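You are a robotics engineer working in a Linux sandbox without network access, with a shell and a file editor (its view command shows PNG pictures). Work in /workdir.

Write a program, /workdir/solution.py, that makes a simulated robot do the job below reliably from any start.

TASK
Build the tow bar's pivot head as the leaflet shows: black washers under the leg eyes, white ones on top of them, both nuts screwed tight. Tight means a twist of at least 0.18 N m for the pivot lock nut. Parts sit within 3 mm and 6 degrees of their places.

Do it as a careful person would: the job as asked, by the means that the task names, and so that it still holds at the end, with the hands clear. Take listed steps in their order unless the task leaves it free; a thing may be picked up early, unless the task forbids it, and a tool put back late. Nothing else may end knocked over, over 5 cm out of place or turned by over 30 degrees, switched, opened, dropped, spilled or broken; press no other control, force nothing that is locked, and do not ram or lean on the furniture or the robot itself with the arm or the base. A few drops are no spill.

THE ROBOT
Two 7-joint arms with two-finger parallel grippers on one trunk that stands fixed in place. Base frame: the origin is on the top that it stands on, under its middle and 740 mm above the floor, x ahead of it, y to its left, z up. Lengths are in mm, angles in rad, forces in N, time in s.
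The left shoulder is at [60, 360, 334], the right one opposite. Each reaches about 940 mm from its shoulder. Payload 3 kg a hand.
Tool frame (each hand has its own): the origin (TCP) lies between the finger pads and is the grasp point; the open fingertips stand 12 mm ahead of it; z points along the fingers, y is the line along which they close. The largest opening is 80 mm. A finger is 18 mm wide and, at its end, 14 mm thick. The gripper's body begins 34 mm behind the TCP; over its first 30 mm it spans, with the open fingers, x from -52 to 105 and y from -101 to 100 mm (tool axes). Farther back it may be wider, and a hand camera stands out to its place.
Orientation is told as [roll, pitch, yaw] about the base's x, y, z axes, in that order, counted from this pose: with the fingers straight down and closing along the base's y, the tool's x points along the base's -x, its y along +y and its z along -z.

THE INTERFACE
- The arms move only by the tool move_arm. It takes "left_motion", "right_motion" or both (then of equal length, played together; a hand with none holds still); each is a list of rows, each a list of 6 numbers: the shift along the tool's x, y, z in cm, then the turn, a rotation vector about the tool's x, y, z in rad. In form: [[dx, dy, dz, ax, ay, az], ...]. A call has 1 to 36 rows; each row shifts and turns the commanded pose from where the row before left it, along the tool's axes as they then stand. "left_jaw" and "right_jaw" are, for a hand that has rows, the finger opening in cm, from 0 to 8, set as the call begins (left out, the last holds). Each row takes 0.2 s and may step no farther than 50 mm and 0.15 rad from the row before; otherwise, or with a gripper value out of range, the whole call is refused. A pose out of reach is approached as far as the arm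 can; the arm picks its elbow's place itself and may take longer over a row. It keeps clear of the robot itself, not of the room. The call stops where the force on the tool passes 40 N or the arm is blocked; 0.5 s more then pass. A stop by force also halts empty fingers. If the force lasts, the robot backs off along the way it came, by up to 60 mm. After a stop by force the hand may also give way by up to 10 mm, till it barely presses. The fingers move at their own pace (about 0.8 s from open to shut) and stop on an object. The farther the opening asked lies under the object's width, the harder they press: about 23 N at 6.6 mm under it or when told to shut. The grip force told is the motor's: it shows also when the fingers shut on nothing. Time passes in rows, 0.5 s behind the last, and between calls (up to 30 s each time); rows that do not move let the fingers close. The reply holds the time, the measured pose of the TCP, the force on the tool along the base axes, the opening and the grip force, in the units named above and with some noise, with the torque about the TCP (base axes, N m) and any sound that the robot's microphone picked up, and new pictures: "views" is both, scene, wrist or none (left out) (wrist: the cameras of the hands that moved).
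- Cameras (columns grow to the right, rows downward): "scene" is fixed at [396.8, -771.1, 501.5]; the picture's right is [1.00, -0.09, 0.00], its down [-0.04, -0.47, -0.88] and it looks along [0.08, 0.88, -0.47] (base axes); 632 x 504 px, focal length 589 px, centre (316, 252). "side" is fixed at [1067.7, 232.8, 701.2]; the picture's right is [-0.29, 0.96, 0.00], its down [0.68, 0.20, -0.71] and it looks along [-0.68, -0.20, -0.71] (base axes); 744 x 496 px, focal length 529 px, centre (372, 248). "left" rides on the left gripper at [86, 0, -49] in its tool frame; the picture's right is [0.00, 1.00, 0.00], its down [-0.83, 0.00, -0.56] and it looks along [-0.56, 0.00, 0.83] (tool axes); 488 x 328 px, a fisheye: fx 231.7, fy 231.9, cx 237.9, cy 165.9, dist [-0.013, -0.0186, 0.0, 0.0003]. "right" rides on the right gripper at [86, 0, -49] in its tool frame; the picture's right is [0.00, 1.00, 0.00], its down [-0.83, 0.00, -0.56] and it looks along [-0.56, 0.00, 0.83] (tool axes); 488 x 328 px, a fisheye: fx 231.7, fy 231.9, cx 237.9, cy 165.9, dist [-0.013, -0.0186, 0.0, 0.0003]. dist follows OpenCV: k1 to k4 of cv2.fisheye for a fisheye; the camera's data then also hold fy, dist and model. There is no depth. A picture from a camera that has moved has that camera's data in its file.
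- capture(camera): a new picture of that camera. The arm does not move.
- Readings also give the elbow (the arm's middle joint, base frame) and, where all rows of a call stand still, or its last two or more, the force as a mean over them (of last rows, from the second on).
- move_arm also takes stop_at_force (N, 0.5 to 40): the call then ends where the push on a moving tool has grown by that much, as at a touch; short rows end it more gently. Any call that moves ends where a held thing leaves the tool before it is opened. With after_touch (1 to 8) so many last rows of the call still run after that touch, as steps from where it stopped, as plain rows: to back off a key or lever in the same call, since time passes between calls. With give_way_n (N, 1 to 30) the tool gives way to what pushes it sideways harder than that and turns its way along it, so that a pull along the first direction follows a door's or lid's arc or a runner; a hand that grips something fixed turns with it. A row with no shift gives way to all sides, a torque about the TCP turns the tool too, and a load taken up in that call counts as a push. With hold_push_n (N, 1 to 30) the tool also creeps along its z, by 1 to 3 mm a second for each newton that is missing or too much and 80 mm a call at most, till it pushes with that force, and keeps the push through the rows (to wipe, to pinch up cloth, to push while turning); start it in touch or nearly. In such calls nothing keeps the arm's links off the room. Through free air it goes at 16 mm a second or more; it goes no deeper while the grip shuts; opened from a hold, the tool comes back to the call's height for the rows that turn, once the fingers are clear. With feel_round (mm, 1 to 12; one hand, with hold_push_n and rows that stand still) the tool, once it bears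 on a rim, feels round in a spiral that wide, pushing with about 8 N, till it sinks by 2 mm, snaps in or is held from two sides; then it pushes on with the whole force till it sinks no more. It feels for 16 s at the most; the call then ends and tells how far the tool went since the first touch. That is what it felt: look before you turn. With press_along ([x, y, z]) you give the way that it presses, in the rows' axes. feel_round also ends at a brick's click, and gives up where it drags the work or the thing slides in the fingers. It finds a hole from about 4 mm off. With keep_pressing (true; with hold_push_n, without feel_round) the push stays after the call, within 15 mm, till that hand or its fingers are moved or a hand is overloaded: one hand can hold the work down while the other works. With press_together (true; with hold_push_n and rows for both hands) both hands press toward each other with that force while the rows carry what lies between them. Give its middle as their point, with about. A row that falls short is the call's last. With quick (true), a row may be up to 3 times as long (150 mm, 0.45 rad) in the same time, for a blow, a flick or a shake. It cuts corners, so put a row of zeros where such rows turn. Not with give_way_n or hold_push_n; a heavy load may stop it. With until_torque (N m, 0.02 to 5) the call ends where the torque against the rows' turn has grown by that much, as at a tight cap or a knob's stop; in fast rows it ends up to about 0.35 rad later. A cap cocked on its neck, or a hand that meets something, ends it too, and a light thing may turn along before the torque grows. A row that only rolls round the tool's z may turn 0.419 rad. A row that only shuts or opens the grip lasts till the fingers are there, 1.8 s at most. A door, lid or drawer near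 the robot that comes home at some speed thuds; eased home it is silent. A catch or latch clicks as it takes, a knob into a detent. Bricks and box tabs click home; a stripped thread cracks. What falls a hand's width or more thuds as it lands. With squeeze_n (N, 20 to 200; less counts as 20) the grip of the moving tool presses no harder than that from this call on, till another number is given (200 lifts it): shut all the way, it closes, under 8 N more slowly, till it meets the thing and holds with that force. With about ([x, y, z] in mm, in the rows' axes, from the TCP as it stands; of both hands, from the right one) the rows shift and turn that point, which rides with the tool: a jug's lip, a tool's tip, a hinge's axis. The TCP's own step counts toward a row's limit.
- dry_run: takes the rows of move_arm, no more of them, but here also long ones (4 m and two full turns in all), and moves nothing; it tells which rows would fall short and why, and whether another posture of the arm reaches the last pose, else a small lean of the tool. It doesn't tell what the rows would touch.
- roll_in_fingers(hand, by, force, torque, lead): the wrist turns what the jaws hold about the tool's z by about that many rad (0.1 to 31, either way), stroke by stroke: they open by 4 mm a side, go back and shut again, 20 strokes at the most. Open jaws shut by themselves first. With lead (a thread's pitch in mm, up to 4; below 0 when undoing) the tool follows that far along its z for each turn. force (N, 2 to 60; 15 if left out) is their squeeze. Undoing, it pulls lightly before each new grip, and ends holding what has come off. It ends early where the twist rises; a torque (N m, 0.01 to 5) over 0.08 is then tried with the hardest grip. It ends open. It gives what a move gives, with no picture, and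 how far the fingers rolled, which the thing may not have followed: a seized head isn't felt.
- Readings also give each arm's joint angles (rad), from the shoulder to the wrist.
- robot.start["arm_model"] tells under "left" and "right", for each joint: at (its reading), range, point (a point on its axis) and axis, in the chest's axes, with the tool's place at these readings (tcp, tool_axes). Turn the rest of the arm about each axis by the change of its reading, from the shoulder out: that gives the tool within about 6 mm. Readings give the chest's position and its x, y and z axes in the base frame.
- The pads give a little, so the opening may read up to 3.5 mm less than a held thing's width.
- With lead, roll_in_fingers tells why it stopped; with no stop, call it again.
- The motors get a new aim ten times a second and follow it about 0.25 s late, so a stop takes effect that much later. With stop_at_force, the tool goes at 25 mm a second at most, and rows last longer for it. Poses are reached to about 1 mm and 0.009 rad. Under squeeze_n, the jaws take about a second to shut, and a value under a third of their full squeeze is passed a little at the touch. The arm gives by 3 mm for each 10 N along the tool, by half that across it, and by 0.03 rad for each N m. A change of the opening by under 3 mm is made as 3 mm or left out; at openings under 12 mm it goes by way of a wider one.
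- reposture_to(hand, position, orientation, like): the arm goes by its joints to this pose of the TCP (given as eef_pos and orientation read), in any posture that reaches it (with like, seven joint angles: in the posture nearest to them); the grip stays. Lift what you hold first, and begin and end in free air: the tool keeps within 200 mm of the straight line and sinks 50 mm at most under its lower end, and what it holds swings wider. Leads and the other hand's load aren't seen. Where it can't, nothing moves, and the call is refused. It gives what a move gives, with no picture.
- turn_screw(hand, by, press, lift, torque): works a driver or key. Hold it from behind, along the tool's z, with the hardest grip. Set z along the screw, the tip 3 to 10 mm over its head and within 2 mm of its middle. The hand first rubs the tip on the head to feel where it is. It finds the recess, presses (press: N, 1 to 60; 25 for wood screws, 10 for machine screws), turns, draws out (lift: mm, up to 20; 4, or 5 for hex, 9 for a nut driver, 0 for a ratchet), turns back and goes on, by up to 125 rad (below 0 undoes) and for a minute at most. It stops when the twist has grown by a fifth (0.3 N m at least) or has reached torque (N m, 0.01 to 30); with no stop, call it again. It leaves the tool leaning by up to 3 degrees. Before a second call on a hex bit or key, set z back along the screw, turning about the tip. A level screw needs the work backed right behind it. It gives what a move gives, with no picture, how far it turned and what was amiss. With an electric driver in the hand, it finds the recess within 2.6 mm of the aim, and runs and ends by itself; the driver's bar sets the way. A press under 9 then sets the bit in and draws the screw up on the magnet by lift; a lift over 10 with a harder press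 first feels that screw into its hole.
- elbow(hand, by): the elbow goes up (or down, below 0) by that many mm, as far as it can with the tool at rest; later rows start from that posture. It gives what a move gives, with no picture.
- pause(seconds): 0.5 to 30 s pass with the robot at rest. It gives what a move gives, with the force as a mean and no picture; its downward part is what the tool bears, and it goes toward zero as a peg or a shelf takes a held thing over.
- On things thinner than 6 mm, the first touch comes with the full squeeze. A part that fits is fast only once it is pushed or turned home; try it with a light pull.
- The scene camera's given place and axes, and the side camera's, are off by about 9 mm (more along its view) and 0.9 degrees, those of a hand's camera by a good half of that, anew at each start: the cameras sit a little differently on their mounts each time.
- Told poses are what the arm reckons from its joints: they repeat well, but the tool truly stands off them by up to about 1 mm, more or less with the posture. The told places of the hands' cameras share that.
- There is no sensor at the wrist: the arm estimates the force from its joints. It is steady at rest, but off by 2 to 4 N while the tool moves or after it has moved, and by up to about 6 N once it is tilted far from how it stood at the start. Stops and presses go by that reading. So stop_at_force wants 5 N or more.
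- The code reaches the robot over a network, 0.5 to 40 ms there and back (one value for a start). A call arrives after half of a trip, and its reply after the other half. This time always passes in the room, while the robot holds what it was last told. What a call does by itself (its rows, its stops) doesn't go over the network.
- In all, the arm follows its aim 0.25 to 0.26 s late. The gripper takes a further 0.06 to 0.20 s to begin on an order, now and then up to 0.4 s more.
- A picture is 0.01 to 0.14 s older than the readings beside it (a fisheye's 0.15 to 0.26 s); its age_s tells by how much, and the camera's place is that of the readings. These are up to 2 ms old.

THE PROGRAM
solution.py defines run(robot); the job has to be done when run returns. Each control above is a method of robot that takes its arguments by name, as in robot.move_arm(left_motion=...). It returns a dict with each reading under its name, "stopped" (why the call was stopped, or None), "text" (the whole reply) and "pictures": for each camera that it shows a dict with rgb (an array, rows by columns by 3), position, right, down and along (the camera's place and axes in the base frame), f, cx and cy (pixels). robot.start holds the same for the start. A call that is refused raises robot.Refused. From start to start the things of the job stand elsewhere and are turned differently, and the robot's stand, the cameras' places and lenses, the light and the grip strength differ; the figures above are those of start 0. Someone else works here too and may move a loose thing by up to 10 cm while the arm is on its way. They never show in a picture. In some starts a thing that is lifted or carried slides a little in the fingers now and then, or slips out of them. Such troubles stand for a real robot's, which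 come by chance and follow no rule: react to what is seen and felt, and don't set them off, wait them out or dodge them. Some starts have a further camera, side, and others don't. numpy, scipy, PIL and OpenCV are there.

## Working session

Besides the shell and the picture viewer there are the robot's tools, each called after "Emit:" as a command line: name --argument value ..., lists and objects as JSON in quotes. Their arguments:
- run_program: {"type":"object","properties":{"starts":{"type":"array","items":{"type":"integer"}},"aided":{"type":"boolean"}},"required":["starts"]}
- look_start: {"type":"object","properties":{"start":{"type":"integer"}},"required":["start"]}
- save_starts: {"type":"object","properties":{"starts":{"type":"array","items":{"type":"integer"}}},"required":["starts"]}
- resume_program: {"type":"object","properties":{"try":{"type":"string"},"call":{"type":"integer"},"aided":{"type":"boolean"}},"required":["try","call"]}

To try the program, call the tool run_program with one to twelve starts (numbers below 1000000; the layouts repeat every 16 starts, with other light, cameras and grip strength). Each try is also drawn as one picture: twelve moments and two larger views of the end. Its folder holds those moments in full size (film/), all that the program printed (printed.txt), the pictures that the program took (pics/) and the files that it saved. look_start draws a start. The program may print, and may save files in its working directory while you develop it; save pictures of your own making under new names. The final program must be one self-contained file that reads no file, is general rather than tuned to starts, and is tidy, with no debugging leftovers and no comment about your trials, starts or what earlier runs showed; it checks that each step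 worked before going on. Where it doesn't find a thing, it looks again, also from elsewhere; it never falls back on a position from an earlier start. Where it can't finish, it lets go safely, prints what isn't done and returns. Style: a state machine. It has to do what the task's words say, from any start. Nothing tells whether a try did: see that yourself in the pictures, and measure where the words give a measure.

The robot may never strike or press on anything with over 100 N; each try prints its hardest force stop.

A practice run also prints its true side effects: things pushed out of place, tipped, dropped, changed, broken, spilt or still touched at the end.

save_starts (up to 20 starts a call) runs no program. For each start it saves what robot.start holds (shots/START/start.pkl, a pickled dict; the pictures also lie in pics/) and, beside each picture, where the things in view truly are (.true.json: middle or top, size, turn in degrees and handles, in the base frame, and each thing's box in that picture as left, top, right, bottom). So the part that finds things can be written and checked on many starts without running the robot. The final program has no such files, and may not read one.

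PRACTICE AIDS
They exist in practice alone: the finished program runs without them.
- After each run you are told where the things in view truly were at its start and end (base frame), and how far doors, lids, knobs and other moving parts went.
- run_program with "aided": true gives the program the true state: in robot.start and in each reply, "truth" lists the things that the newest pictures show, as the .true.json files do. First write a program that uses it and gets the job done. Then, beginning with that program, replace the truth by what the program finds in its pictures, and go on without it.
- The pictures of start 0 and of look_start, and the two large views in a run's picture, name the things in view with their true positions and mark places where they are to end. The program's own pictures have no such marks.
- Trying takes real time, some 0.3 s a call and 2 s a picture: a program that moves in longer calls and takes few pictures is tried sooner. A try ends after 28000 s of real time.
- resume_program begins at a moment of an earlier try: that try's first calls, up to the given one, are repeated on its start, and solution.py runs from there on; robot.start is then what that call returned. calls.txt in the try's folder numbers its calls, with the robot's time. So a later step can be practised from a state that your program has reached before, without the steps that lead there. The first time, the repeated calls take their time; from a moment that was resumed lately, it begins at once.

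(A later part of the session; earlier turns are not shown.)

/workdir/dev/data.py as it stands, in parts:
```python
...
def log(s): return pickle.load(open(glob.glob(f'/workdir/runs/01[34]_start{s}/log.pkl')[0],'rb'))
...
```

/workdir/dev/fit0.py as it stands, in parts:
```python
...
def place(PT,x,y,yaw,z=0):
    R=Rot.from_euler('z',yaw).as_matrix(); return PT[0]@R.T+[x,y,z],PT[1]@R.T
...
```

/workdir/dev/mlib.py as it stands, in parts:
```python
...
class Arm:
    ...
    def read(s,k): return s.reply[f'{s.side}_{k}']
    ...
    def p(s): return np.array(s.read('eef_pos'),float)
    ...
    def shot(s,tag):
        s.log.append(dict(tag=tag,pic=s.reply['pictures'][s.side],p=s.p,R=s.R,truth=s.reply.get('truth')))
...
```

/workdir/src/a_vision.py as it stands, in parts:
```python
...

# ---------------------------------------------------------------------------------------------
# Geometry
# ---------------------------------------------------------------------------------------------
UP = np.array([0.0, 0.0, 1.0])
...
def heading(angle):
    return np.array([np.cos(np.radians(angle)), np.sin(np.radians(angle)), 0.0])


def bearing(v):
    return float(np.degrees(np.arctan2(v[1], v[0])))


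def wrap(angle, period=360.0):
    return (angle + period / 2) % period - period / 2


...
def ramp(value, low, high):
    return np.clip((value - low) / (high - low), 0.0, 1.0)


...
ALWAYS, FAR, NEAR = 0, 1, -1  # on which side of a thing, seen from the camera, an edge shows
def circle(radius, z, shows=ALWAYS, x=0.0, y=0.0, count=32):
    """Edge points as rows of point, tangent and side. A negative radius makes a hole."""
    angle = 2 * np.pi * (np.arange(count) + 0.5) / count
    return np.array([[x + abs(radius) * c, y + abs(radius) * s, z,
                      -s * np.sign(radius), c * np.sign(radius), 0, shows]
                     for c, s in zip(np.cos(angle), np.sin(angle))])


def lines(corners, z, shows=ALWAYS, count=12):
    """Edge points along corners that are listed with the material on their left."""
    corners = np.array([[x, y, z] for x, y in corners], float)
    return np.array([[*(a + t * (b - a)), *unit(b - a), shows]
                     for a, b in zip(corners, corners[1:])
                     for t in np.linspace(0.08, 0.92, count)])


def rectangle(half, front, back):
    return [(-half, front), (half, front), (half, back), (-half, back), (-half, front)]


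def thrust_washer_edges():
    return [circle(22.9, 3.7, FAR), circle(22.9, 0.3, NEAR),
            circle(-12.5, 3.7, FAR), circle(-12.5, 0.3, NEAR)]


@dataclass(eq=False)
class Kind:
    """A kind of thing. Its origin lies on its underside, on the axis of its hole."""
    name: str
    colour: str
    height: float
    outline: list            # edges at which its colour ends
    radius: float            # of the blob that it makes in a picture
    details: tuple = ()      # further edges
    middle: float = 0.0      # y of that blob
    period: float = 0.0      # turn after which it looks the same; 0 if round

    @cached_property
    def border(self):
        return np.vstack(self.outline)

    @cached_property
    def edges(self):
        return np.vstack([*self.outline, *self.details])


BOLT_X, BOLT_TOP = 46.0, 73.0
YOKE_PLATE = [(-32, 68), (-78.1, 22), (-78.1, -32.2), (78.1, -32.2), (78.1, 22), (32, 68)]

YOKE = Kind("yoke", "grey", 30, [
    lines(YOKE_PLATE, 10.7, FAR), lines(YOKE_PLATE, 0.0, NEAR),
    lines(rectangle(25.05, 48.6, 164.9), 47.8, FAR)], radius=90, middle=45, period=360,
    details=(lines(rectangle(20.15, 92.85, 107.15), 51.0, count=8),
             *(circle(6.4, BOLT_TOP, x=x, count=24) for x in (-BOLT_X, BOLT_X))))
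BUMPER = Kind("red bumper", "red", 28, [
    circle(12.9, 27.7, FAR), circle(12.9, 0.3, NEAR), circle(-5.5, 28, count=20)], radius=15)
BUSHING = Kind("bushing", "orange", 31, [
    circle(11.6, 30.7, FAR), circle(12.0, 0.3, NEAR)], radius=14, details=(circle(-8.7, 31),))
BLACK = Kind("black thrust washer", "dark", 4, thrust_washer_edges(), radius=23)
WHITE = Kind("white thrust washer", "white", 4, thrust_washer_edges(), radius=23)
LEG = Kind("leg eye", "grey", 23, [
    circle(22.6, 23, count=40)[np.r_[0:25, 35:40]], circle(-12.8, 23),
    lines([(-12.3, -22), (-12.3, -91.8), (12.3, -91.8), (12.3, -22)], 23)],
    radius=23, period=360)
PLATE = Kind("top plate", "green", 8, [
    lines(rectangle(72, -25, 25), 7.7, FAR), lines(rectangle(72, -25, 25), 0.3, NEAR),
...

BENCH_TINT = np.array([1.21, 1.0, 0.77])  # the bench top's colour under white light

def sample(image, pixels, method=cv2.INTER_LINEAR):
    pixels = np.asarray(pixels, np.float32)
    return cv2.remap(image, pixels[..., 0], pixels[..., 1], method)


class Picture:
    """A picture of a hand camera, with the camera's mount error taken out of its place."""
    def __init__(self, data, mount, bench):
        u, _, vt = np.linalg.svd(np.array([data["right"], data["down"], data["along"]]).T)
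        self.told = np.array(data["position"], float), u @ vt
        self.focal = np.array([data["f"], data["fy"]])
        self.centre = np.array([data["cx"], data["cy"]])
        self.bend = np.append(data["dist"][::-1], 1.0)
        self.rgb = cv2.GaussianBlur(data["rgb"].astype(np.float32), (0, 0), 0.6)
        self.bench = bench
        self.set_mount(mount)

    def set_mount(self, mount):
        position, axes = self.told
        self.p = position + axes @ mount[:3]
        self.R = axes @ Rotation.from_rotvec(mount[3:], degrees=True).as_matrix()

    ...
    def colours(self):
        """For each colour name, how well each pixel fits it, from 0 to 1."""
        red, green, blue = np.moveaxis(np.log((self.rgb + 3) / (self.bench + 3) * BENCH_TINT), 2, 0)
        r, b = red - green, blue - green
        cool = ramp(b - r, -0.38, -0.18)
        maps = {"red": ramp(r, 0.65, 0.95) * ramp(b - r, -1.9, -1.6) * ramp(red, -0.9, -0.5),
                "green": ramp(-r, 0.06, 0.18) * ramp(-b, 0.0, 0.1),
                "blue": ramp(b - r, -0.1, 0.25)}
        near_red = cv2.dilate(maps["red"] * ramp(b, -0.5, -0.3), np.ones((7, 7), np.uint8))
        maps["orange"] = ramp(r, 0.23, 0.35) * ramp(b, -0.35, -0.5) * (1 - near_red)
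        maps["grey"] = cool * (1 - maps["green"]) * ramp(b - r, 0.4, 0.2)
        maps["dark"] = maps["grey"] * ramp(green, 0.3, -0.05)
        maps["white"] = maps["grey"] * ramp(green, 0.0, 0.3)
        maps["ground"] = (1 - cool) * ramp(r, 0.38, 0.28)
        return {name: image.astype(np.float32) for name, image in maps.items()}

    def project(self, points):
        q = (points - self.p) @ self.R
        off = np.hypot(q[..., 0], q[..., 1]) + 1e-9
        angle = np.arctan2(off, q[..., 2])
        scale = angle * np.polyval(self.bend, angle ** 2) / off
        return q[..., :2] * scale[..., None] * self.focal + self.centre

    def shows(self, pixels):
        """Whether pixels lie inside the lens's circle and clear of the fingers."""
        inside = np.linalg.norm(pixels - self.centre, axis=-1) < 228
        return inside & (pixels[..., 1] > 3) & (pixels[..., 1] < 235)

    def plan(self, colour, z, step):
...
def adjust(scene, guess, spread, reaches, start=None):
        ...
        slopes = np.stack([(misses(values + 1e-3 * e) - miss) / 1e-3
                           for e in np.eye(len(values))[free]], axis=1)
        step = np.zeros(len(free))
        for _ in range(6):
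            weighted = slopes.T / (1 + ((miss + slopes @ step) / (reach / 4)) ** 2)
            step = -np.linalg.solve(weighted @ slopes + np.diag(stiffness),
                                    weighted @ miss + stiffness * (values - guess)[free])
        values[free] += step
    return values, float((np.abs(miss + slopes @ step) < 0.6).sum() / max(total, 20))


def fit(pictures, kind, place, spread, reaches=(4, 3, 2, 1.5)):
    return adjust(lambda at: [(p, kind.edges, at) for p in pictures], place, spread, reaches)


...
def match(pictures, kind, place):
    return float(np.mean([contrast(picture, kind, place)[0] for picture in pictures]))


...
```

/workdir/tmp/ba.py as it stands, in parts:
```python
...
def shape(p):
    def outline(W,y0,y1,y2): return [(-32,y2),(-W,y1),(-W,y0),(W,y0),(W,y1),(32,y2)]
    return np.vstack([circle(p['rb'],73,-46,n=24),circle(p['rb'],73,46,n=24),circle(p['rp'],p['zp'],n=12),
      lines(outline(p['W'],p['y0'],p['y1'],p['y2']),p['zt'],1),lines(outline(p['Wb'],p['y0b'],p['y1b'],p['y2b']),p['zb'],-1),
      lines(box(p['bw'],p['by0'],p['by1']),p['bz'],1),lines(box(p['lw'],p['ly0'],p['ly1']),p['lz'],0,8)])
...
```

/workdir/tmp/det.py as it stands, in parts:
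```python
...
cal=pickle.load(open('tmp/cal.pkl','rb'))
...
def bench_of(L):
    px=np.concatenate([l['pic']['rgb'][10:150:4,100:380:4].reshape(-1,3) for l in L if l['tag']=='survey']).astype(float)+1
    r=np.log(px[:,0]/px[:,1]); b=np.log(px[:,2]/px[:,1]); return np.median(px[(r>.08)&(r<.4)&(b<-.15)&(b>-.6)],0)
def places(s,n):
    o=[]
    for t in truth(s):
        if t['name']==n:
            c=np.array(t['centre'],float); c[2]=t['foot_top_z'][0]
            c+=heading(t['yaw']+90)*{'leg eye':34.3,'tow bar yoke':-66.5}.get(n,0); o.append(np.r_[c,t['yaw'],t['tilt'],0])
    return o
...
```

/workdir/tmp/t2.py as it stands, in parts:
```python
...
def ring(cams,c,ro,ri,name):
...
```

```bash
cd /workdir; python3 - <<'E'
s=open('src/a_vision.py').read()
a=s.index('def thrust_washer_edges'); b=s.index('# ---------------------------------------------------------------------------------------------\n# Seeing')
s=s[:a]+'''@dataclass(eq=False)
class Kind:
    """A kind of thing. Its origin lies on its underside, on the axis of its hole."""
    name: str
    colour: str
    height: float
    outline: list            # edges at which its colour ends
    radius: float            # of the blob that it makes in a picture
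    details: tuple = ()      # further edges
    middle: float = 0.0      # y of the blob
    period: float = 0.0      # turn after which it looks the same; 0 if round
    level: float = 0.0       # height at which it is usually laid out
    width: float = 0.0       # between the pads
    tips: float = 0.0        # height of the fingertips over its underside
    grip: float = 0.0        # y at which it is gripped
    sides: tuple = ()        # the hand's yaws, counted from its own; none if any will do

    @cached_property
    def border(self):
        return np.vstack(self.outline)

    @cached_property
    def edges(self):
        return np.vstack([*self.outline, *self.details])

    @cached_property
    def hull(self):
        """Points that span its body."""
        return np.vstack([self.edges[:, :3] * (1, 1, 0) + z * UP for z in (0, self.height)])


LEVELS = (0.0, 4.0, 13.0)  # bench, tray floor, tray rails
BOLT_X, BOLT_TOP, PIN_TOP, BUSHING_TOP = 46.0, 73.0, 32.0, 43.0
SPLAY = 18.0
YOKE_PLATE = [(-32, 68), (-78.1, 22), (-78.1, -32.2), (78.1, -32.2), (78.1, 22), (32, 68)]
THRUST_EDGES = [circle(22.9, 2.8, FAR), circle(22.9, 1.4, NEAR),
                circle(-12.5, 3.1, FAR), circle(-12.4, 1.8, NEAR)]

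YOKE = Kind("yoke", "grey", 30, radius=90, middle=45, period=360,
            outline=[lines(YOKE_PLATE, 10.7, FAR), lines(YOKE_PLATE, 0.0, NEAR),
                     lines(rectangle(25.05, 48.6, 164.9), 47.8, FAR)],
            details=(lines(rectangle(20.15, 92.85, 107.15), 51.0, count=8),
                     circle(6.4, BOLT_TOP, x=-BOLT_X, count=24),
                     circle(6.4, BOLT_TOP, x=BOLT_X, count=24)))
BUMPER = Kind("red bumper", "red", 28, radius=15, level=4, width=26, tips=19,
              outline=[circle(12.9, 27.2, FAR), circle(12.8, 0.6, NEAR)],
              details=(circle(-5.45, 27.3, count=20),))
BUSHING = Kind("bushing", "orange", 31, radius=14, level=4, width=24, tips=21,
               outline=[circle(11.8, 30.6, FAR), circle(11.65, 0.4, NEAR)],
               details=(circle(11.95, 30.2, NEAR), circle(-8.3, 30.35)))
BLACK = Kind("black thrust washer", "dark", 4, THRUST_EDGES, radius=23, level=13, width=46)
WHITE = Kind("white thrust washer", "white", 4, THRUST_EDGES, radius=23, level=13, width=46)
LEG = Kind("leg eye", "grey", 23, radius=23, period=360, level=4, width=25, tips=12, grip=-34,
           outline=[circle(22.5, 22.5, count=40)[np.r_[0:25, 35:40]],
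                    circle(-12.95, 22.6, FAR), circle(-12.9, 21.2, NEAR),
                    lines([(-12.3, -22), (-12.3, -91.8), (12.3, -91.8), (12.3, -22)], 22.6)],
           sides=(-90,))
PLATE = Kind("top plate", "green", 8, radius=65, period=180, level=13, width=50, tips=0.5,
             outline=[lines(rectangle(72, -25, 25), 7.7, FAR), lines(rectangle(72, -25, 25), 0.3, NEAR),
                      circle(-8.6, 8, FAR, x=-BOLT_X), circle(-8.6, 8, FAR, x=BOLT_X)],
             sides=(0, 180))
WASHER = Kind("bolt washer", "grey", 3, radius=15, width=30,
              outline=[circle(14.3, 3.0, FAR), circle(14.55, 1.7, NEAR),
                       circle(-8.85, 2.9, FAR), circle(-8.75, 1.85, NEAR)])
NUT = Kind("lock nut", "blue", 16, radius=11, level=4, width=24, tips=5,
           outline=[circle(11.1, 15.15), circle(-8.25, 15.7, FAR), circle(-8.2, 14.8, NEAR)],
           sides=tuple(range(0, 360, 60)))


'''+s[b:]
s=s.replace('"blue": ramp(b - r, -0.1, 0.25)}','"blue": ramp(b - r, 0.02, 0.25)}')
s=s.replace('''        self.bench = bench
        self.set_mount(mount)
''','''        self.bench = bench
        self.clear = np.zeros(self.rgb.shape[:2], np.uint8)  # what lens and fingers leave free
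        cv2.circle(self.clear, self.centre.astype(int), 228, 1, -1)
        self.clear[:4] = self.clear[FINGER_ROW:] = 0
        self.set_mount(mount)
''').replace('''        """Whether pixels lie inside the lens's circle and clear of the fingers."""
        inside = np.linalg.norm(pixels - self.centre, axis=-1) < 228
        return inside & (pixels[..., 1] > 3) & (pixels[..., 1] < 235)
''','''        row, column = (np.clip(pixels[..., 1 - k], 0, self.clear.shape[k] - 1).round().astype(int)
                       for k in (0, 1))
        return self.clear[row, column] > 0

    def hide(self, points):
        """Leaves out what lies behind the body that these points span."""
        hull = cv2.convexHull(self.project(points).round().astype(np.int32))
        cv2.fillConvexPoly(self.clear, hull, 0)
        cv2.polylines(self.clear, [hull], True, 0, 7)

    def in_hand(self, origin, axes):
        """The same picture in the hand's frame, with the room between the fingers counted in."""
        other = copy.copy(self)
        other.p, other.R = (self.p - origin) @ axes, axes.T @ self.R
        other.clear = np.zeros_like(self.clear)
        other.clear[4:-4, 20:-20] = 1
        return other
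''').replace('''BENCH_TINT = np''','''FINGER_ROW = 235                          # the fingers stand in a hand's picture below this row
BENCH_TINT = np''')
s=s.replace('''        return {name: image.astype''','''        smooth = cv2.GaussianBlur(green, (0, 0), 1.0)
        rough = ramp(np.hypot(*np.gradient(smooth)), 0.025, 0.08)
        maps["clutter"] = np.maximum(rough, 1 - maps["ground"])
        return {name: image.astype''')
s=s.replace('''    return cv2.remap(image, pixels[..., 0], pixels[..., 1], method)''','''    flat = pixels.reshape(-1, *pixels.shape[-2:])
    values = cv2.remap(image, flat[..., 0], flat[..., 1], method)
    return values.reshape(pixels.shape[:-1] + image.shape[2:])''')
s=s.replace("(np.abs(miss + slopes @ step) < 0.6)","(np.abs(miss + slopes @ step) < 0.75)")
s+='''

def bench_colour(shots):
    """The usual colour of the warm, pale surface that fills the middle of these pictures."""
    rgb = np.vstack([shot["rgb"][10:150:4, 100:380:4].reshape(-1, 3) for shot in shots]) + 1.0
    r, b = np.log(rgb[:, [0, 2]] / rgb[:, 1:2]).T
    return np.median(rgb[(r > 0.06) & (r < 0.42) & (b < -0.12) & (b > -0.62)], axis=0)


def seen(pictures, colour, points):
    """A colour at points, one layer for each picture; nan where it does not show them."""
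    layers = []
    for picture in pictures:
        pixels = picture.project(points)
        layers.append(np.where(picture.shows(pixels), sample(picture.colours[colour], pixels), np.nan))
    return np.array(layers)


def clutter(pictures, patches):
    """How far each patch of points is from bare ground, by the picture that shows it barest."""
    return np.nan_to_num(seen(pictures, "clutter", patches), nan=1.0).mean(axis=-1).min(axis=0)


def flats_of_nut(pictures, place):
    """The direction of a nut's flats, from the metal that its corners add around the blue ring."""
    angles = np.arange(0, 360, 5)
    rim = np.array([place[:3] + r * heading(a) + 13 * UP for a in angles for r in (12.3, 13.0)])
    metal = np.nansum(1 - seen(pictures, "ground", rim), axis=0)
    sixfold = np.sum(metal * np.exp(6j * np.radians(np.repeat(angles, 2))))
    return float(np.degrees(np.angle(sixfold))) / 6 + 30


def find_leaflet(pictures, yoke):
    """The foot of the sheet that stands behind the yoke: a point, its way back, its half width."""
    along, best = np.arange(-400.0, 401.0, 10.0), (12, None)
    for angle in yoke[3] + np.arange(-45, 46, 2):
        back, side = heading(angle + 90), heading(angle)
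        feet = (yoke[:3] + np.arange(100.0, 450.0, 4.0)[:, None, None] * back
                + along[:, None] * side)
        border = seen(pictures, "white", feet + 6 * back) * seen(pictures, "ground", feet - 6 * back)
        border = np.nan_to_num(border).max(axis=0)
        row = border.sum(axis=1).argmax()
        if border[row].sum() > best[0]:
            ends = np.percentile(along[border[row] > 0.3], [2, 98])
            middle = feet[row].mean(axis=0) + ends.mean() * side
            best = border[row].sum(), (middle, back, max(np.ptp(ends), 420) / 2)
    return best[1]
'''
open('src/a_vision.py','w').write(s)
E
cat > tmp/misc.py <<'E'
import sys; sys.path.insert(0,'tmp'); A=sys.argv[1:]; sys.argv=['x']
from det import *
for s in range(16):
    L=log(s); be=bench_of(L); i=[i for i,l in enumerate(L) if 'nut' in l['tag']][0]
    pics=[Picture(l['pic'],cal[s][6:],be) for l in L[i:i+2]]; t=max(places(s,'pivot lock nut'),key=lambda p:p[0])
    pl,sh=fit(pics,NUT,t,[2,2,2,0,0,0]); t0=time.time()
    lf=find_leaflet([Picture(l['pic'],cal[s][6:],be) for l in L if l['tag'] in('survey','cal')],cal[s][:6])
    print(s,round(sh,2),round(match(pics,NUT,pl),2),round(wrap(flats_of_nut(pics,pl)-45,60),1),[round(wrap(flats_of_nut([p],pl)-45,60)) for p in pics],lf and (lf[0].round(),round(bearing(lf[1])),lf[2]),round(time.time()-t0,1))
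E
python3 tmp/misc.py; python3 tmp/close.py | grep -v 'lean .* 0.0 flat' | cut -c1-200;  python3 tmp/det.py nut | cut -c1-260
```

```text
0 0.82 0.93 -0.1 [0, -1] (array([250., 170.,   0.]), 140, np.float64(211.2)) 1.0
1 0.85 0.82 0.8 [1, 0] (array([250., 160.,   0.]), 137, np.float64(211.2)) 0.9
2 0.84 0.92 -0.3 [-2, 1] (array([241., 147.,   0.]), 134, np.float64(211.2)) 0.8
3 0.83 0.94 0.2 [0, 0] (array([200., 100.,   0.]), 139, np.float64(306.59999999999997)) 0.9
4 0.84 0.88 -0.2 [0, 0] (array([286., 207.,   0.]), 136, 210.0) 1.1
5 0.82 0.93 -0.3 [0, -1] (array([250., 155.,   0.]), 139, np.float64(226.5)) 0.9
6 0.8 0.94 0.9 [1, 1] (array([262., 174.,   0.]), 135, 210.0) 0.8
7 0.86 0.91 0.7 [1, 1] (array([247., 170.,   0.]), 136, np.float64(211.2)) 1.0
8 0.73 0.92 0.7 [0, 1] (array([291., 201.,   0.]), 135, np.float64(211.2)) 0.9
9 0.85 0.91 0.1 [0, 0] (array([252., 178.,   0.]), 139, np.float64(211.2)) 1.0
10 0.82 0.91 0.8 [0, 2] (array([233., 153.,   0.]), 129, 210.0) 0.9
11 0.84 0.91 -0.7 [-1, -1] (array([249., 171.,   0.]), 132, np.float64(211.2)) 1.1
12 0.87 0.92 0.5 [0, 2] (array([258., 184.,   0.]), 132, np.float64(212.0)) 0.9
13 0.84 0.92 1.0 [1, 1] (array([282., 207.,   0.]), 139, np.float64(211.2)) 0.9
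14 0.8 0.92 0.2 [1, -1] (array([273., 195.,   0.]), 134, 210.0) 1.0
15 0.85 0.93 -1.1 [-1, -2] (array([272., 194.,   0.]), 136, 210.0) 1.0
leg bumper 16 mean [-0.21 -0.18 -0.15  0.    0.01  0.93  0.76] sd [0.77 0.74 0.44 0.   0.57 0.11 0.15] min [0.51 0.43]
pivot bushing 16 mean [-0.31  0.31  0.03  0.   -0.86  0.85  0.92] sd [0.66 0.69 0.61 0.   0.81 0.05 0.03] min [0.75 0.82]
black thrust washer 16 mean [-0.44 -0.45 -0.    0.    0.39  0.81  0.83] sd [0.9  0.74 0.38 0.   0.34 0.05 0.05] min [0.68 0.75]
white thrust washer 16 mean [-0.43 -0.06  0.22  0.    0.03  0.94  0.98] sd [0.78 0.79 0.32 0.   0.29 0.04 0.02] min [0.83 0.94]
  lost 0 [644. 188.   4.  45.   0.   0.] [[668. 165.   4.]
 [643. 188.   4.]]
  lost 12 [644. 188.   4.  45.   0.   0.] [[666. 164.   4.]
 [643. 189.   4.]]
  lost 15 [644. 188.   4.  45.   0.   0.] [[692. 218.   4.]
 [642. 189.   4.]]
leg eye 13 mean [ 0.04  0.1  -0.44 -0.05 -1.81  0.77  0.98] sd [0.58 0.94 0.43 0.08 0.58 0.06 0.01] min [0.7  0.96]
  lean 1 40.0 flat 0.3 0.06 tilted 0.76 0.21 [  91.7 -171.6   11.2] [  90. -173.] 37 -139
  lean 2 41.0 flat 0.4 -0.04 tilted 0.64 0.26 [ 378.9 -299.2   12.3] [ 380. -301.] 38 -43
  lean 3 31.0 flat 0.46 0.51 tilted 0.95 0.91 [ 330.6 -102.7    8.8] [ 332. -101.] 33 47
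  lean 7 28.0 flat 0.47 0.62 tilted 0.89 0.94 [ 338.1 -122.2   12.1] [ 337. -122.] 27 -137
pivot bolt washer 28 mean [-0.48  0.39  0.18  0.   -0.44  0.89  0.93] sd [0.68 0.76 0.69 0.   0.86 0.05 0.07] min [0.8  0.74]
pivot lock nut 16 mean [-0.05 -0.15 -0.16  0.    0.99  0.83  0.91] sd [0.68 0.78 0.78 0.   1.28 0.03 0.03] min [0.74 0.82]
yoke top plate 16 mean [ 0.16 -0.24 -0.09 -0.02 -0.26  0.87  0.69] sd [0.62 0.78 0.09 0.05 0.16 0.03 0.07] min [0.8  0.57]
pivot lock nut 0.77 median 0.15 
  worst true [(0.04, 0.67, 0.06, 2, 2), (0.08, 0.56, 0.14, 14, 1), (0.09, 0.54, 0.16, 9, 2), (0.1, 0.52, 0.19, 10, 2), (0.1, 0.53, 0.2, 7, 1)] 
  best false 285 [(0.1, 0.5, 0.2, 4, [352, -112, 5, 0]), (0.09, 0.56, 0.15, 2, [463, -145, 5, 0]), (0.08, 0.62, 0.12, 9, [-34, -142, 5, 0]), (0.06, 0.58, 0.1, 9, [489, -172, 6, 0])]
```

```bash
cd /workdir; ls; ls src dev tmp runs; cat src/a_vision.py
```

```text
dev
pics
runs
shots
solution.py
src
start0
tmp
dev:
data.py
e1.py
e2.py
e3.py
e4.py
e5.py
e6.py
fit0.py
g1.py
geo.py
mlib.py
mont.py
v0.py
xlib.py

runs:
002_start7
003_start0
004_start0
005_start0
006_start0
007_start0
008_start0
009_start0
010_start0
011_start0
012_start0
013_start1
013_start12
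013_start6
013_start8
014_start0
014_start10
014_start11
014_start13
014_start14
014_start15
014_start2
014_start3
014_start4
014_start5
014_start7
014_start9

src:
a_vision.py

tmp:
a.png
b.png
ba.py
cal.pkl
cal0.pkl
cl.py
close.py
close2.py
col.py
det.py
dims.py
leaf.png
m_scene0.png
m_scene1.png
m_scene2.png
m_scene3.png
m_side0.png
m_side1.png
m_side2.png
m_side3.png
maps.py
misc.py
t.py
t2.py
tab.py
wash.py
import copy
from dataclasses import dataclass, field, replace
from functools import cached_property
from itertools import product

import cv2
import numpy as np
from scipy.spatial.transform import Rotation

# ---------------------------------------------------------------------------------------------
# Geometry
# ---------------------------------------------------------------------------------------------

UP = np.array([0.0, 0.0, 1.0])


def unit(v):
    return v / (np.linalg.norm(v, axis=-1, keepdims=True) + 1e-12)


def heading(angle):
    return np.array([np.cos(np.radians(angle)), np.sin(np.radians(angle)), 0.0])


def bearing(v):
    return float(np.degrees(np.arctan2(v[1], v[0])))


def wrap(angle, period=360.0):
    return (angle + period / 2) % period - period / 2


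def apart(a, b):
    """Distance in the ground plan."""
    return float(np.hypot(a[0] - b[0], a[1] - b[1]))


def ramp(value, low, high):
    return np.clip((value - low) / (high - low), 0.0, 1.0)


def grid(*axes):
    return np.array(list(product(*axes)), float)


def axes_of(place):
    """Axes of a place [x, y, z, yaw, tilt about x, tilt about y], or of several."""
    place = np.asarray(place)
    tilt = Rotation.from_rotvec(place[..., [4, 5, 5]] * (1, 1, 0), degrees=True)
    return (tilt * Rotation.from_rotvec(place[..., 3:4] * UP, degrees=True)).as_matrix()


def point_of(place, local):
    return place[:3] + np.asarray(local, float) @ axes_of(place).T


def tilt_of(place):
    return float(np.hypot(place[4], place[5]))


# ---------------------------------------------------------------------------------------------
# The things of the job
# ---------------------------------------------------------------------------------------------

ALWAYS, FAR, NEAR = 0, 1, -1  # on which side of a thing, seen from the camera, an edge shows


def circle(radius, z, shows=ALWAYS, x=0.0, y=0.0, count=32):
    """Edge points as rows of point, tangent and side. A negative radius makes a hole."""
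    angle = 2 * np.pi * (np.arange(count) + 0.5) / count
    return np.array([[x + abs(radius) * c, y + abs(radius) * s, z,
                      -s * np.sign(radius), c * np.sign(radius), 0, shows]
                     for c, s in zip(np.cos(angle), np.sin(angle))])


def lines(corners, z, shows=ALWAYS, count=12):
    """Edge points along corners that are listed with the material on their left."""
    corners = np.array([[x, y, z] for x, y in corners], float)
    return np.array([[*(a + t * (b - a)), *unit(b - a), shows]
                     for a, b in zip(corners, corners[1:])
                     for t in np.linspace(0.08, 0.92, count)])


def rectangle(half, front, back):
    return [(-half, front), (half, front), (half, back), (-half, back), (-half, front)]


@dataclass(eq=False)
class Kind:
    """A kind of thing. Its origin lies on its underside, on the axis of its hole."""
    name: str
    colour: str
    height: float
    outline: list            # edges at which its colour ends
    radius: float            # of the blob that it makes in a picture
    details: tuple = ()      # further edges
    middle: float = 0.0      # y of the blob
    period: float = 0.0      # turn after which it looks the same; 0 if round
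    level: float = 0.0       # height at which it is usually laid out
    width: float = 0.0       # between the pads
    tips: float = 0.0        # height of the fingertips over its underside
    grip: float = 0.0        # y at which it is gripped
    sides: tuple = ()        # the hand's yaws, counted from its own; none if any will do

    @cached_property
    def border(self):
        return np.vstack(self.outline)

    @cached_property
    def edges(self):
        return np.vstack([*self.outline, *self.details])

    @cached_property
    def hull(self):
        """Points that span its body."""
        return np.vstack([self.edges[:, :3] * (1, 1, 0) + z * UP for z in (0, self.height)])


LEVELS = (0.0, 4.0, 13.0)  # bench, tray floor, tray rails
BOLT_X, BOLT_TOP, PIN_TOP, BUSHING_TOP = 46.0, 73.0, 32.0, 43.0
SPLAY = 18.0
YOKE_PLATE = [(-32, 68), (-78.1, 22), (-78.1, -32.2), (78.1, -32.2), (78.1, 22), (32, 68)]
THRUST_EDGES = [circle(22.9, 2.8, FAR), circle(22.9, 1.4, NEAR),
                circle(-12.5, 3.1, FAR), circle(-12.4, 1.8, NEAR)]

YOKE = Kind("yoke", "grey", 30, radius=90, middle=45, period=360,
            outline=[lines(YOKE_PLATE, 10.7, FAR), lines(YOKE_PLATE, 0.0, NEAR),
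                     lines(rectangle(25.05, 48.6, 164.9), 47.8, FAR)],
            details=(lines(rectangle(20.15, 92.85, 107.15), 51.0, count=8),
                     circle(6.4, BOLT_TOP, x=-BOLT_X, count=24),
                     circle(6.4, BOLT_TOP, x=BOLT_X, count=24)))
BUMPER = Kind("red bumper", "red", 28, radius=15, level=4, width=26, tips=19,
              outline=[circle(12.9, 27.2, FAR), circle(12.8, 0.6, NEAR)],
              details=(circle(-5.45, 27.3, count=20),))
BUSHING = Kind("bushing", "orange", 31, radius=14, level=4, width=24, tips=21,
               outline=[circle(11.8, 30.6, FAR), circle(11.65, 0.4, NEAR)],
               details=(circle(11.95, 30.2, NEAR), circle(-8.3, 30.35)))
BLACK = Kind("black thrust washer", "dark", 4, THRUST_EDGES, radius=23, level=13, width=46)
WHITE = Kind("white thrust washer", "white", 4, THRUST_EDGES, radius=23, level=13, width=46)
LEG = Kind("leg eye", "grey", 23, radius=23, period=360, level=4, width=25, tips=12, grip=-34,
           outline=[circle(22.5, 22.5, count=40)[np.r_[0:25, 35:40]],
                    circle(-12.95, 22.6, FAR), circle(-12.9, 21.2, NEAR),
                    lines([(-12.3, -22), (-12.3, -91.8), (12.3, -91.8), (12.3, -22)], 22.6)],
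           sides=(-90,))
PLATE = Kind("top plate", "green", 8, radius=65, period=180, level=13, width=50, tips=0.5,
             outline=[lines(rectangle(72, -25, 25), 7.7, FAR), lines(rectangle(72, -25, 25), 0.3, NEAR),
                      circle(-8.6, 8, FAR, x=-BOLT_X), circle(-8.6, 8, FAR, x=BOLT_X)],
             sides=(0, 180))
WASHER = Kind("bolt washer", "grey", 3, radius=15, width=30,
              outline=[circle(14.3, 3.0, FAR), circle(14.55, 1.7, NEAR),
                       circle(-8.85, 2.9, FAR), circle(-8.75, 1.85, NEAR)])
NUT = Kind("lock nut", "blue", 16, radius=11, level=4, width=24, tips=5,
           outline=[circle(11.1, 15.15), circle(-8.25, 15.7, FAR), circle(-8.2, 14.8, NEAR)],
           sides=tuple(range(0, 360, 60)))


# ---------------------------------------------------------------------------------------------
# Seeing
# ---------------------------------------------------------------------------------------------

FINGER_ROW = 235                          # the fingers stand in a hand's picture below this row
BENCH_TINT = np.array([1.21, 1.0, 0.77])  # the bench top's colour under white light


def sample(image, pixels, method=cv2.INTER_LINEAR):
    pixels = np.asarray(pixels, np.float32)
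    flat = pixels.reshape(-1, *pixels.shape[-2:])
    values = cv2.remap(image, flat[..., 0], flat[..., 1], method)
    return values.reshape(pixels.shape[:-1] + image.shape[2:])


class Picture:
    """A picture of a hand camera, with the camera's mount error taken out of its place."""

    def __init__(self, data, mount, bench):
        u, _, vt = np.linalg.svd(np.array([data["right"], data["down"], data["along"]]).T)
        self.told = np.array(data["position"], float), u @ vt
        self.focal = np.array([data["f"], data["fy"]])
        self.centre = np.array([data["cx"], data["cy"]])
        self.bend = np.append(data["dist"][::-1], 1.0)
        self.rgb = cv2.GaussianBlur(data["rgb"].astype(np.float32), (0, 0), 0.6)
        self.bench = bench
        self.clear = np.zeros(self.rgb.shape[:2], np.uint8)  # what lens and fingers leave free
        cv2.circle(self.clear, self.centre.astype(int), 228, 1, -1)
        self.clear[:4] = self.clear[FINGER_ROW:] = 0
        self.set_mount(mount)

    def set_mount(self, mount):
        position, axes = self.told
        self.p = position + axes @ mount[:3]
        self.R = axes @ Rotation.from_rotvec(mount[3:], degrees=True).as_matrix()

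    def with_mount(self, mount):
        other = copy.copy(self)
        other.set_mount(mount)
        return other

    @cached_property
    def colours(self):
        """For each colour name, how well each pixel fits it, from 0 to 1."""
        red, green, blue = np.moveaxis(np.log((self.rgb + 3) / (self.bench + 3) * BENCH_TINT), 2, 0)
        r, b = red - green, blue - green
        cool = ramp(b - r, -0.38, -0.18)
        maps = {"red": ramp(r, 0.65, 0.95) * ramp(b - r, -1.9, -1.6) * ramp(red, -0.9, -0.5),
                "green": ramp(-r, 0.06, 0.18) * ramp(-b, 0.0, 0.1),
                "blue": ramp(b - r, 0.02, 0.25)}
        near_red = cv2.dilate(maps["red"] * ramp(b, -0.5, -0.3), np.ones((7, 7), np.uint8))
        maps["orange"] = ramp(r, 0.23, 0.35) * ramp(b, -0.35, -0.5) * (1 - near_red)
        maps["grey"] = cool * (1 - maps["green"]) * ramp(b - r, 0.4, 0.2)
        maps["dark"] = maps["grey"] * ramp(green, 0.3, -0.05)
        maps["white"] = maps["grey"] * ramp(green, 0.0, 0.3)
        maps["ground"] = (1 - cool) * ramp(r, 0.38, 0.28)
        smooth = cv2.GaussianBlur(green, (0, 0), 1.0)
        rough = ramp(np.hypot(*np.gradient(smooth)), 0.025, 0.08)
        maps["clutter"] = np.maximum(rough, 1 - maps["ground"])
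        return {name: image.astype(np.float32) for name, image in maps.items()}

    def project(self, points):
        q = (points - self.p) @ self.R
        off = np.hypot(q[..., 0], q[..., 1]) + 1e-9
        angle = np.arctan2(off, q[..., 2])
        scale = angle * np.polyval(self.bend, angle ** 2) / off
        return q[..., :2] * scale[..., None] * self.focal + self.centre

    def shows(self, pixels):
        row, column = (np.clip(pixels[..., 1 - k], 0, self.clear.shape[k] - 1).round().astype(int)
                       for k in (0, 1))
        return self.clear[row, column] > 0

    def hide(self, points):
        """Leaves out what lies behind the body that these points span."""
        hull = cv2.convexHull(self.project(points).round().astype(np.int32))
        cv2.fillConvexPoly(self.clear, hull, 0)
        cv2.polylines(self.clear, [hull], True, 0, 7)

    def in_hand(self, origin, axes):
        """The same picture in the hand's frame, with the room between the fingers counted in."""
        other = copy.copy(self)
        other.p, other.R = (self.p - origin) @ axes, axes.T @ self.R
        other.clear = np.zeros_like(self.clear)
        other.clear[4:-4, 20:-20] = 1
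        return other

    def plan(self, colour, z, step):
        """A colour as it would lie on the level z: the points, the colour and what is in view."""
        span = np.arange(-1.2, 1.2, step / (self.p[2] - z)) * (self.p[2] - z)
        x, y = np.meshgrid(self.p[0] + span, self.p[1] + span)
        points = np.stack([x, y, np.full_like(x, z)], axis=-1)
        pixels = self.project(points)
        return points, sample(self.colours[colour], pixels), self.shows(pixels)

    def edges_near(self, points, tangents, reach):
        """The strongest edge within reach pixels across each point: pixels, normals, found."""
        pixels = self.project(points)
        along = unit(self.project(points + 0.05 * tangents) - pixels)
        normal = along[:, ::-1] * (1, -1)
        offsets = np.arange(-reach - 1, reach + 1.01, 0.25)
        line = pixels[:, None] + offsets[:, None] * normal[:, None]
        profile = sum(sample(self.rgb, line + k * along[:, None], cv2.INTER_CUBIC)
                      for k in (-1, 0, 1)) / 3
        slope = np.linalg.norm(profile[:, 4:] - profile[:, :-4], axis=2)
        before, here, after, offsets = slope[:, :-2], slope[:, 1:-1], slope[:, 2:], offsets[3:-3]
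        strength = here * ((here > before) & (here >= after)) * np.exp(-(offsets / reach) ** 2 / 2)
        best = np.arange(len(points)), strength.argmax(axis=1)
        curve = np.minimum(before[best] - 2 * here[best] + after[best], -1e-6)
        offset = offsets[best[1]] + 0.125 * (before[best] - after[best]) / curve
        return pixels + offset[:, None] * normal, normal, strength[best] > 0.045 * self.bench[1]


def set_out(edges, place, picture):
    """Edges of a thing at one place or at several: points, tangents, outward normals, shown."""
    axes = np.swapaxes(axes_of(place), -1, -2)
    points = edges[:, :3] @ axes + place[..., None, :3]
    outward = np.cross(edges[:, 3:6], UP) @ axes
    shown = ((picture.p - points) * outward).sum(axis=-1) * edges[:, 6] <= 0
    return points, edges[:, 3:6] @ axes, outward, shown


def contrast(picture, kind, places, margin=1.5):
    """For each place, how much more of the kind's colour lies inside its outline than outside."""
    points, _, outward, shown = set_out(kind.border, np.atleast_2d(places), picture)
    inside, outside = (picture.project(points + k * margin * outward) for k in (-1, 1))
    colour = picture.colours[kind.colour]
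    gain = (sample(colour, inside) - sample(colour, outside)) * picture.shows(outside)
    return (gain * shown).sum(axis=1) / shown.sum(axis=1)


def adjust(scene, guess, spread, reaches, start=None):
    """Fits values so that the edges of scene(values) fall on those in the pictures.

    scene gives (picture, edges, place) triples; spread is each value's leeway about guess, 0 to
    hold it. Returns the values and the share of the edge points that fit.
    """
    guess, spread = np.array(guess, float), np.array(spread, float)
    values = np.array(guess if start is None else start, float)
    free = np.flatnonzero(spread)
    stiffness = spread[free] ** -2
    for reach in reaches:
        matches, total = [], 0
        for picture, edges, place in scene(values):
            points, tangents, _, shown = set_out(edges, place, picture)
            pixels, normals, found = picture.edges_near(points, tangents, reach)
            shown &= picture.shows(pixels)
            total += shown.sum()
            matches.append([a[shown & found] for a in (edges[:, :3], pixels, normals)])

        def misses(trial):
            return np.concatenate([
                ((picture.project(point_of(place, local)) - pixels) * normals).sum(axis=1)
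                for (picture, _, place), (local, pixels, normals) in zip(scene(trial), matches)])

        miss = misses(values)
        slopes = np.stack([(misses(values + 1e-3 * e) - miss) / 1e-3
                           for e in np.eye(len(values))[free]], axis=1)
        step = np.zeros(len(free))
        for _ in range(6):
            weighted = slopes.T / (1 + ((miss + slopes @ step) / (reach / 4)) ** 2)
            step = -np.linalg.solve(weighted @ slopes + np.diag(stiffness),
                                    weighted @ miss + stiffness * (values - guess)[free])
        values[free] += step
    return values, float((np.abs(miss + slopes @ step) < 0.75).sum() / max(total, 20))


def fit(pictures, kind, place, spread, reaches=(4, 3, 2, 1.5)):
    return adjust(lambda at: [(p, kind.edges, at) for p in pictures], place, spread, reaches)


def blobs(picture, kind, level, count):
    """Middles of the patches that have about the kind's colour and size and lie on the ground."""
    step = max(1.25, kind.radius / 15)
    points, colour, shown = picture.plan(kind.colour, level + kind.height, step)
    ground = picture.plan("ground", level + kind.height, step)[1]
    span = np.arange(-round(1.5 * kind.radius / step), round(1.5 * kind.radius / step) + 1) * step
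    off = np.hypot(*np.meshgrid(span, span)) / kind.radius
    disc, band = (off < 1).astype(np.float32), ((off > 1.15) & (off < 1.5)).astype(np.float32)
    score = (cv2.filter2D(colour * shown, -1, disc / disc.sum())
             * cv2.filter2D(ground * shown, -1, band / band.sum()) ** 2)
    peaks = (score >= cv2.dilate(score, np.ones(disc.shape, np.uint8)[::2, ::2])) & (score > 0.02)
    return points[peaks][np.argsort(-score[peaks])[:count]] - kind.height * UP


def best_of(picture, kind, places, margin):
    return places[contrast(picture, kind, places, margin).argmax()]


def settle(picture, kind, middle):
    """The place of a thing that lies flat about a blob's middle, and how well it matches."""
    span = np.linspace(-1, 1, 9) * min(0.8 * kind.radius, 28)
    yaws = np.arange(0, kind.period, 7.5) if kind.period else [0]
    places = grid(middle[0] + span, middle[1] + span, [middle[2]], yaws, [0], [0])
    places[:, :3] -= kind.middle * axes_of(places)[:, :, 1]
    step = span[1] - span[0]
    place = best_of(picture, kind, places, max(1.5, 0.8 * step))
    for scale in (0.5, 0.25):
        span = np.arange(-2, 3) * scale
        moves = grid(span * step, span * step, [0], span * 6 if kind.period else [0], [0], [0])
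        place = best_of(picture, kind, place + moves, max(1.2, scale * step))
    place, share = fit([picture], kind, place, [3, 3, 6, 3 if kind.period else 0, 0, 0])
    return place, share, float(contrast(picture, kind, place)[0])


def crossing(pictures, points):
    """The point nearest to the lines of sight from each camera through its point."""
    across = [np.eye(3) - np.outer(d, d) for d in (unit(q - p.p) for p, q in zip(pictures, points))]
    return np.linalg.solve(sum(across) + 1e-4 * np.eye(3),
                           sum(a @ p.p for a, p in zip(across, pictures)) + 1e-4 * points[0])


def match(pictures, kind, place):
    return float(np.mean([contrast(picture, kind, place)[0] for picture in pictures]))


def fit_leaning(pictures, kind, centre):
    """The place of a ring that leans, from a rough centre, and the share of edges that fit."""
    tilts = [tilt * heading(way)[:2] for tilt in (15, 28, 41) for way in range(0, 360, 20)]
    span = np.arange(-4, 5, 2)
    places = np.array([[*(centre + shift), 0, *tilt]
                       for tilt in tilts for shift in grid(span, span, 1.5 * span[1:-1])])
    places[:, :3] -= kind.height * axes_of(places)[:, :, 2]
    score = sum(contrast(picture, kind, places, 2.0) for picture in pictures).reshape(len(tilts), -1)
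    best = places.reshape(len(tilts), -1, 6)[np.arange(len(tilts)), score.argmax(axis=1)]
    fits = [fit(pictures, kind, place, [3, 3, 3, 0, 8, 8])
            for place in best[np.argsort(-score.max(axis=1))[:6]]]
    return max(fits, key=lambda result: result[1] + match(pictures, kind, result[0]))


def bench_colour(shots):
    """The usual colour of the warm, pale surface that fills the middle of these pictures."""
    rgb = np.vstack([shot["rgb"][10:150:4, 100:380:4].reshape(-1, 3) for shot in shots]) + 1.0
    r, b = np.log(rgb[:, [0, 2]] / rgb[:, 1:2]).T
    return np.median(rgb[(r > 0.06) & (r < 0.42) & (b < -0.12) & (b > -0.62)], axis=0)


def seen(pictures, colour, points):
    """A colour at points, one layer for each picture; nan where it does not show them."""
    layers = []
    for picture in pictures:
        pixels = picture.project(points)
        layers.append(np.where(picture.shows(pixels), sample(picture.colours[colour], pixels), np.nan))
    return np.array(layers)


def clutter(pictures, patches):
    """How far each patch of points is from bare ground, by the picture that shows it barest."""
    return np.nan_to_num(seen(pictures, "clutter", patches), nan=1.0).mean(axis=-1).min(axis=0)


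def flats_of_nut(pictures, place):
    """The direction of a nut's flats, from the metal that its corners add around the blue ring."""
    angles = np.arange(0, 360, 5)
    rim = np.array([place[:3] + r * heading(a) + 13 * UP for a in angles for r in (12.3, 13.0)])
    metal = np.nansum(1 - seen(pictures, "ground", rim), axis=0)
    sixfold = np.sum(metal * np.exp(6j * np.radians(np.repeat(angles, 2))))
    return float(np.degrees(np.angle(sixfold))) / 6 + 30


def find_leaflet(pictures, yoke):
    """The foot of the sheet that stands behind the yoke: a point, its way back, its half width."""
    along, best = np.arange(-400.0, 401.0, 10.0), (12, None)
    for angle in yoke[3] + np.arange(-45, 46, 2):
        back, side = heading(angle + 90), heading(angle)
        feet = (yoke[:3] + np.arange(100.0, 450.0, 4.0)[:, None, None] * back
                + along[:, None] * side)
        border = seen(pictures, "white", feet + 6 * back) * seen(pictures, "ground", feet - 6 * back)
        border = np.nan_to_num(border).max(axis=0)
        row = border.sum(axis=1).argmax()
        if border[row].sum() > best[0]:
            ends = np.percentile(along[border[row] > 0.3], [2, 98])
            middle = feet[row].mean(axis=0) + ends.mean() * side
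            best = border[row].sum(), (middle, back, max(np.ptp(ends), 420) / 2)
    return best[1]
```

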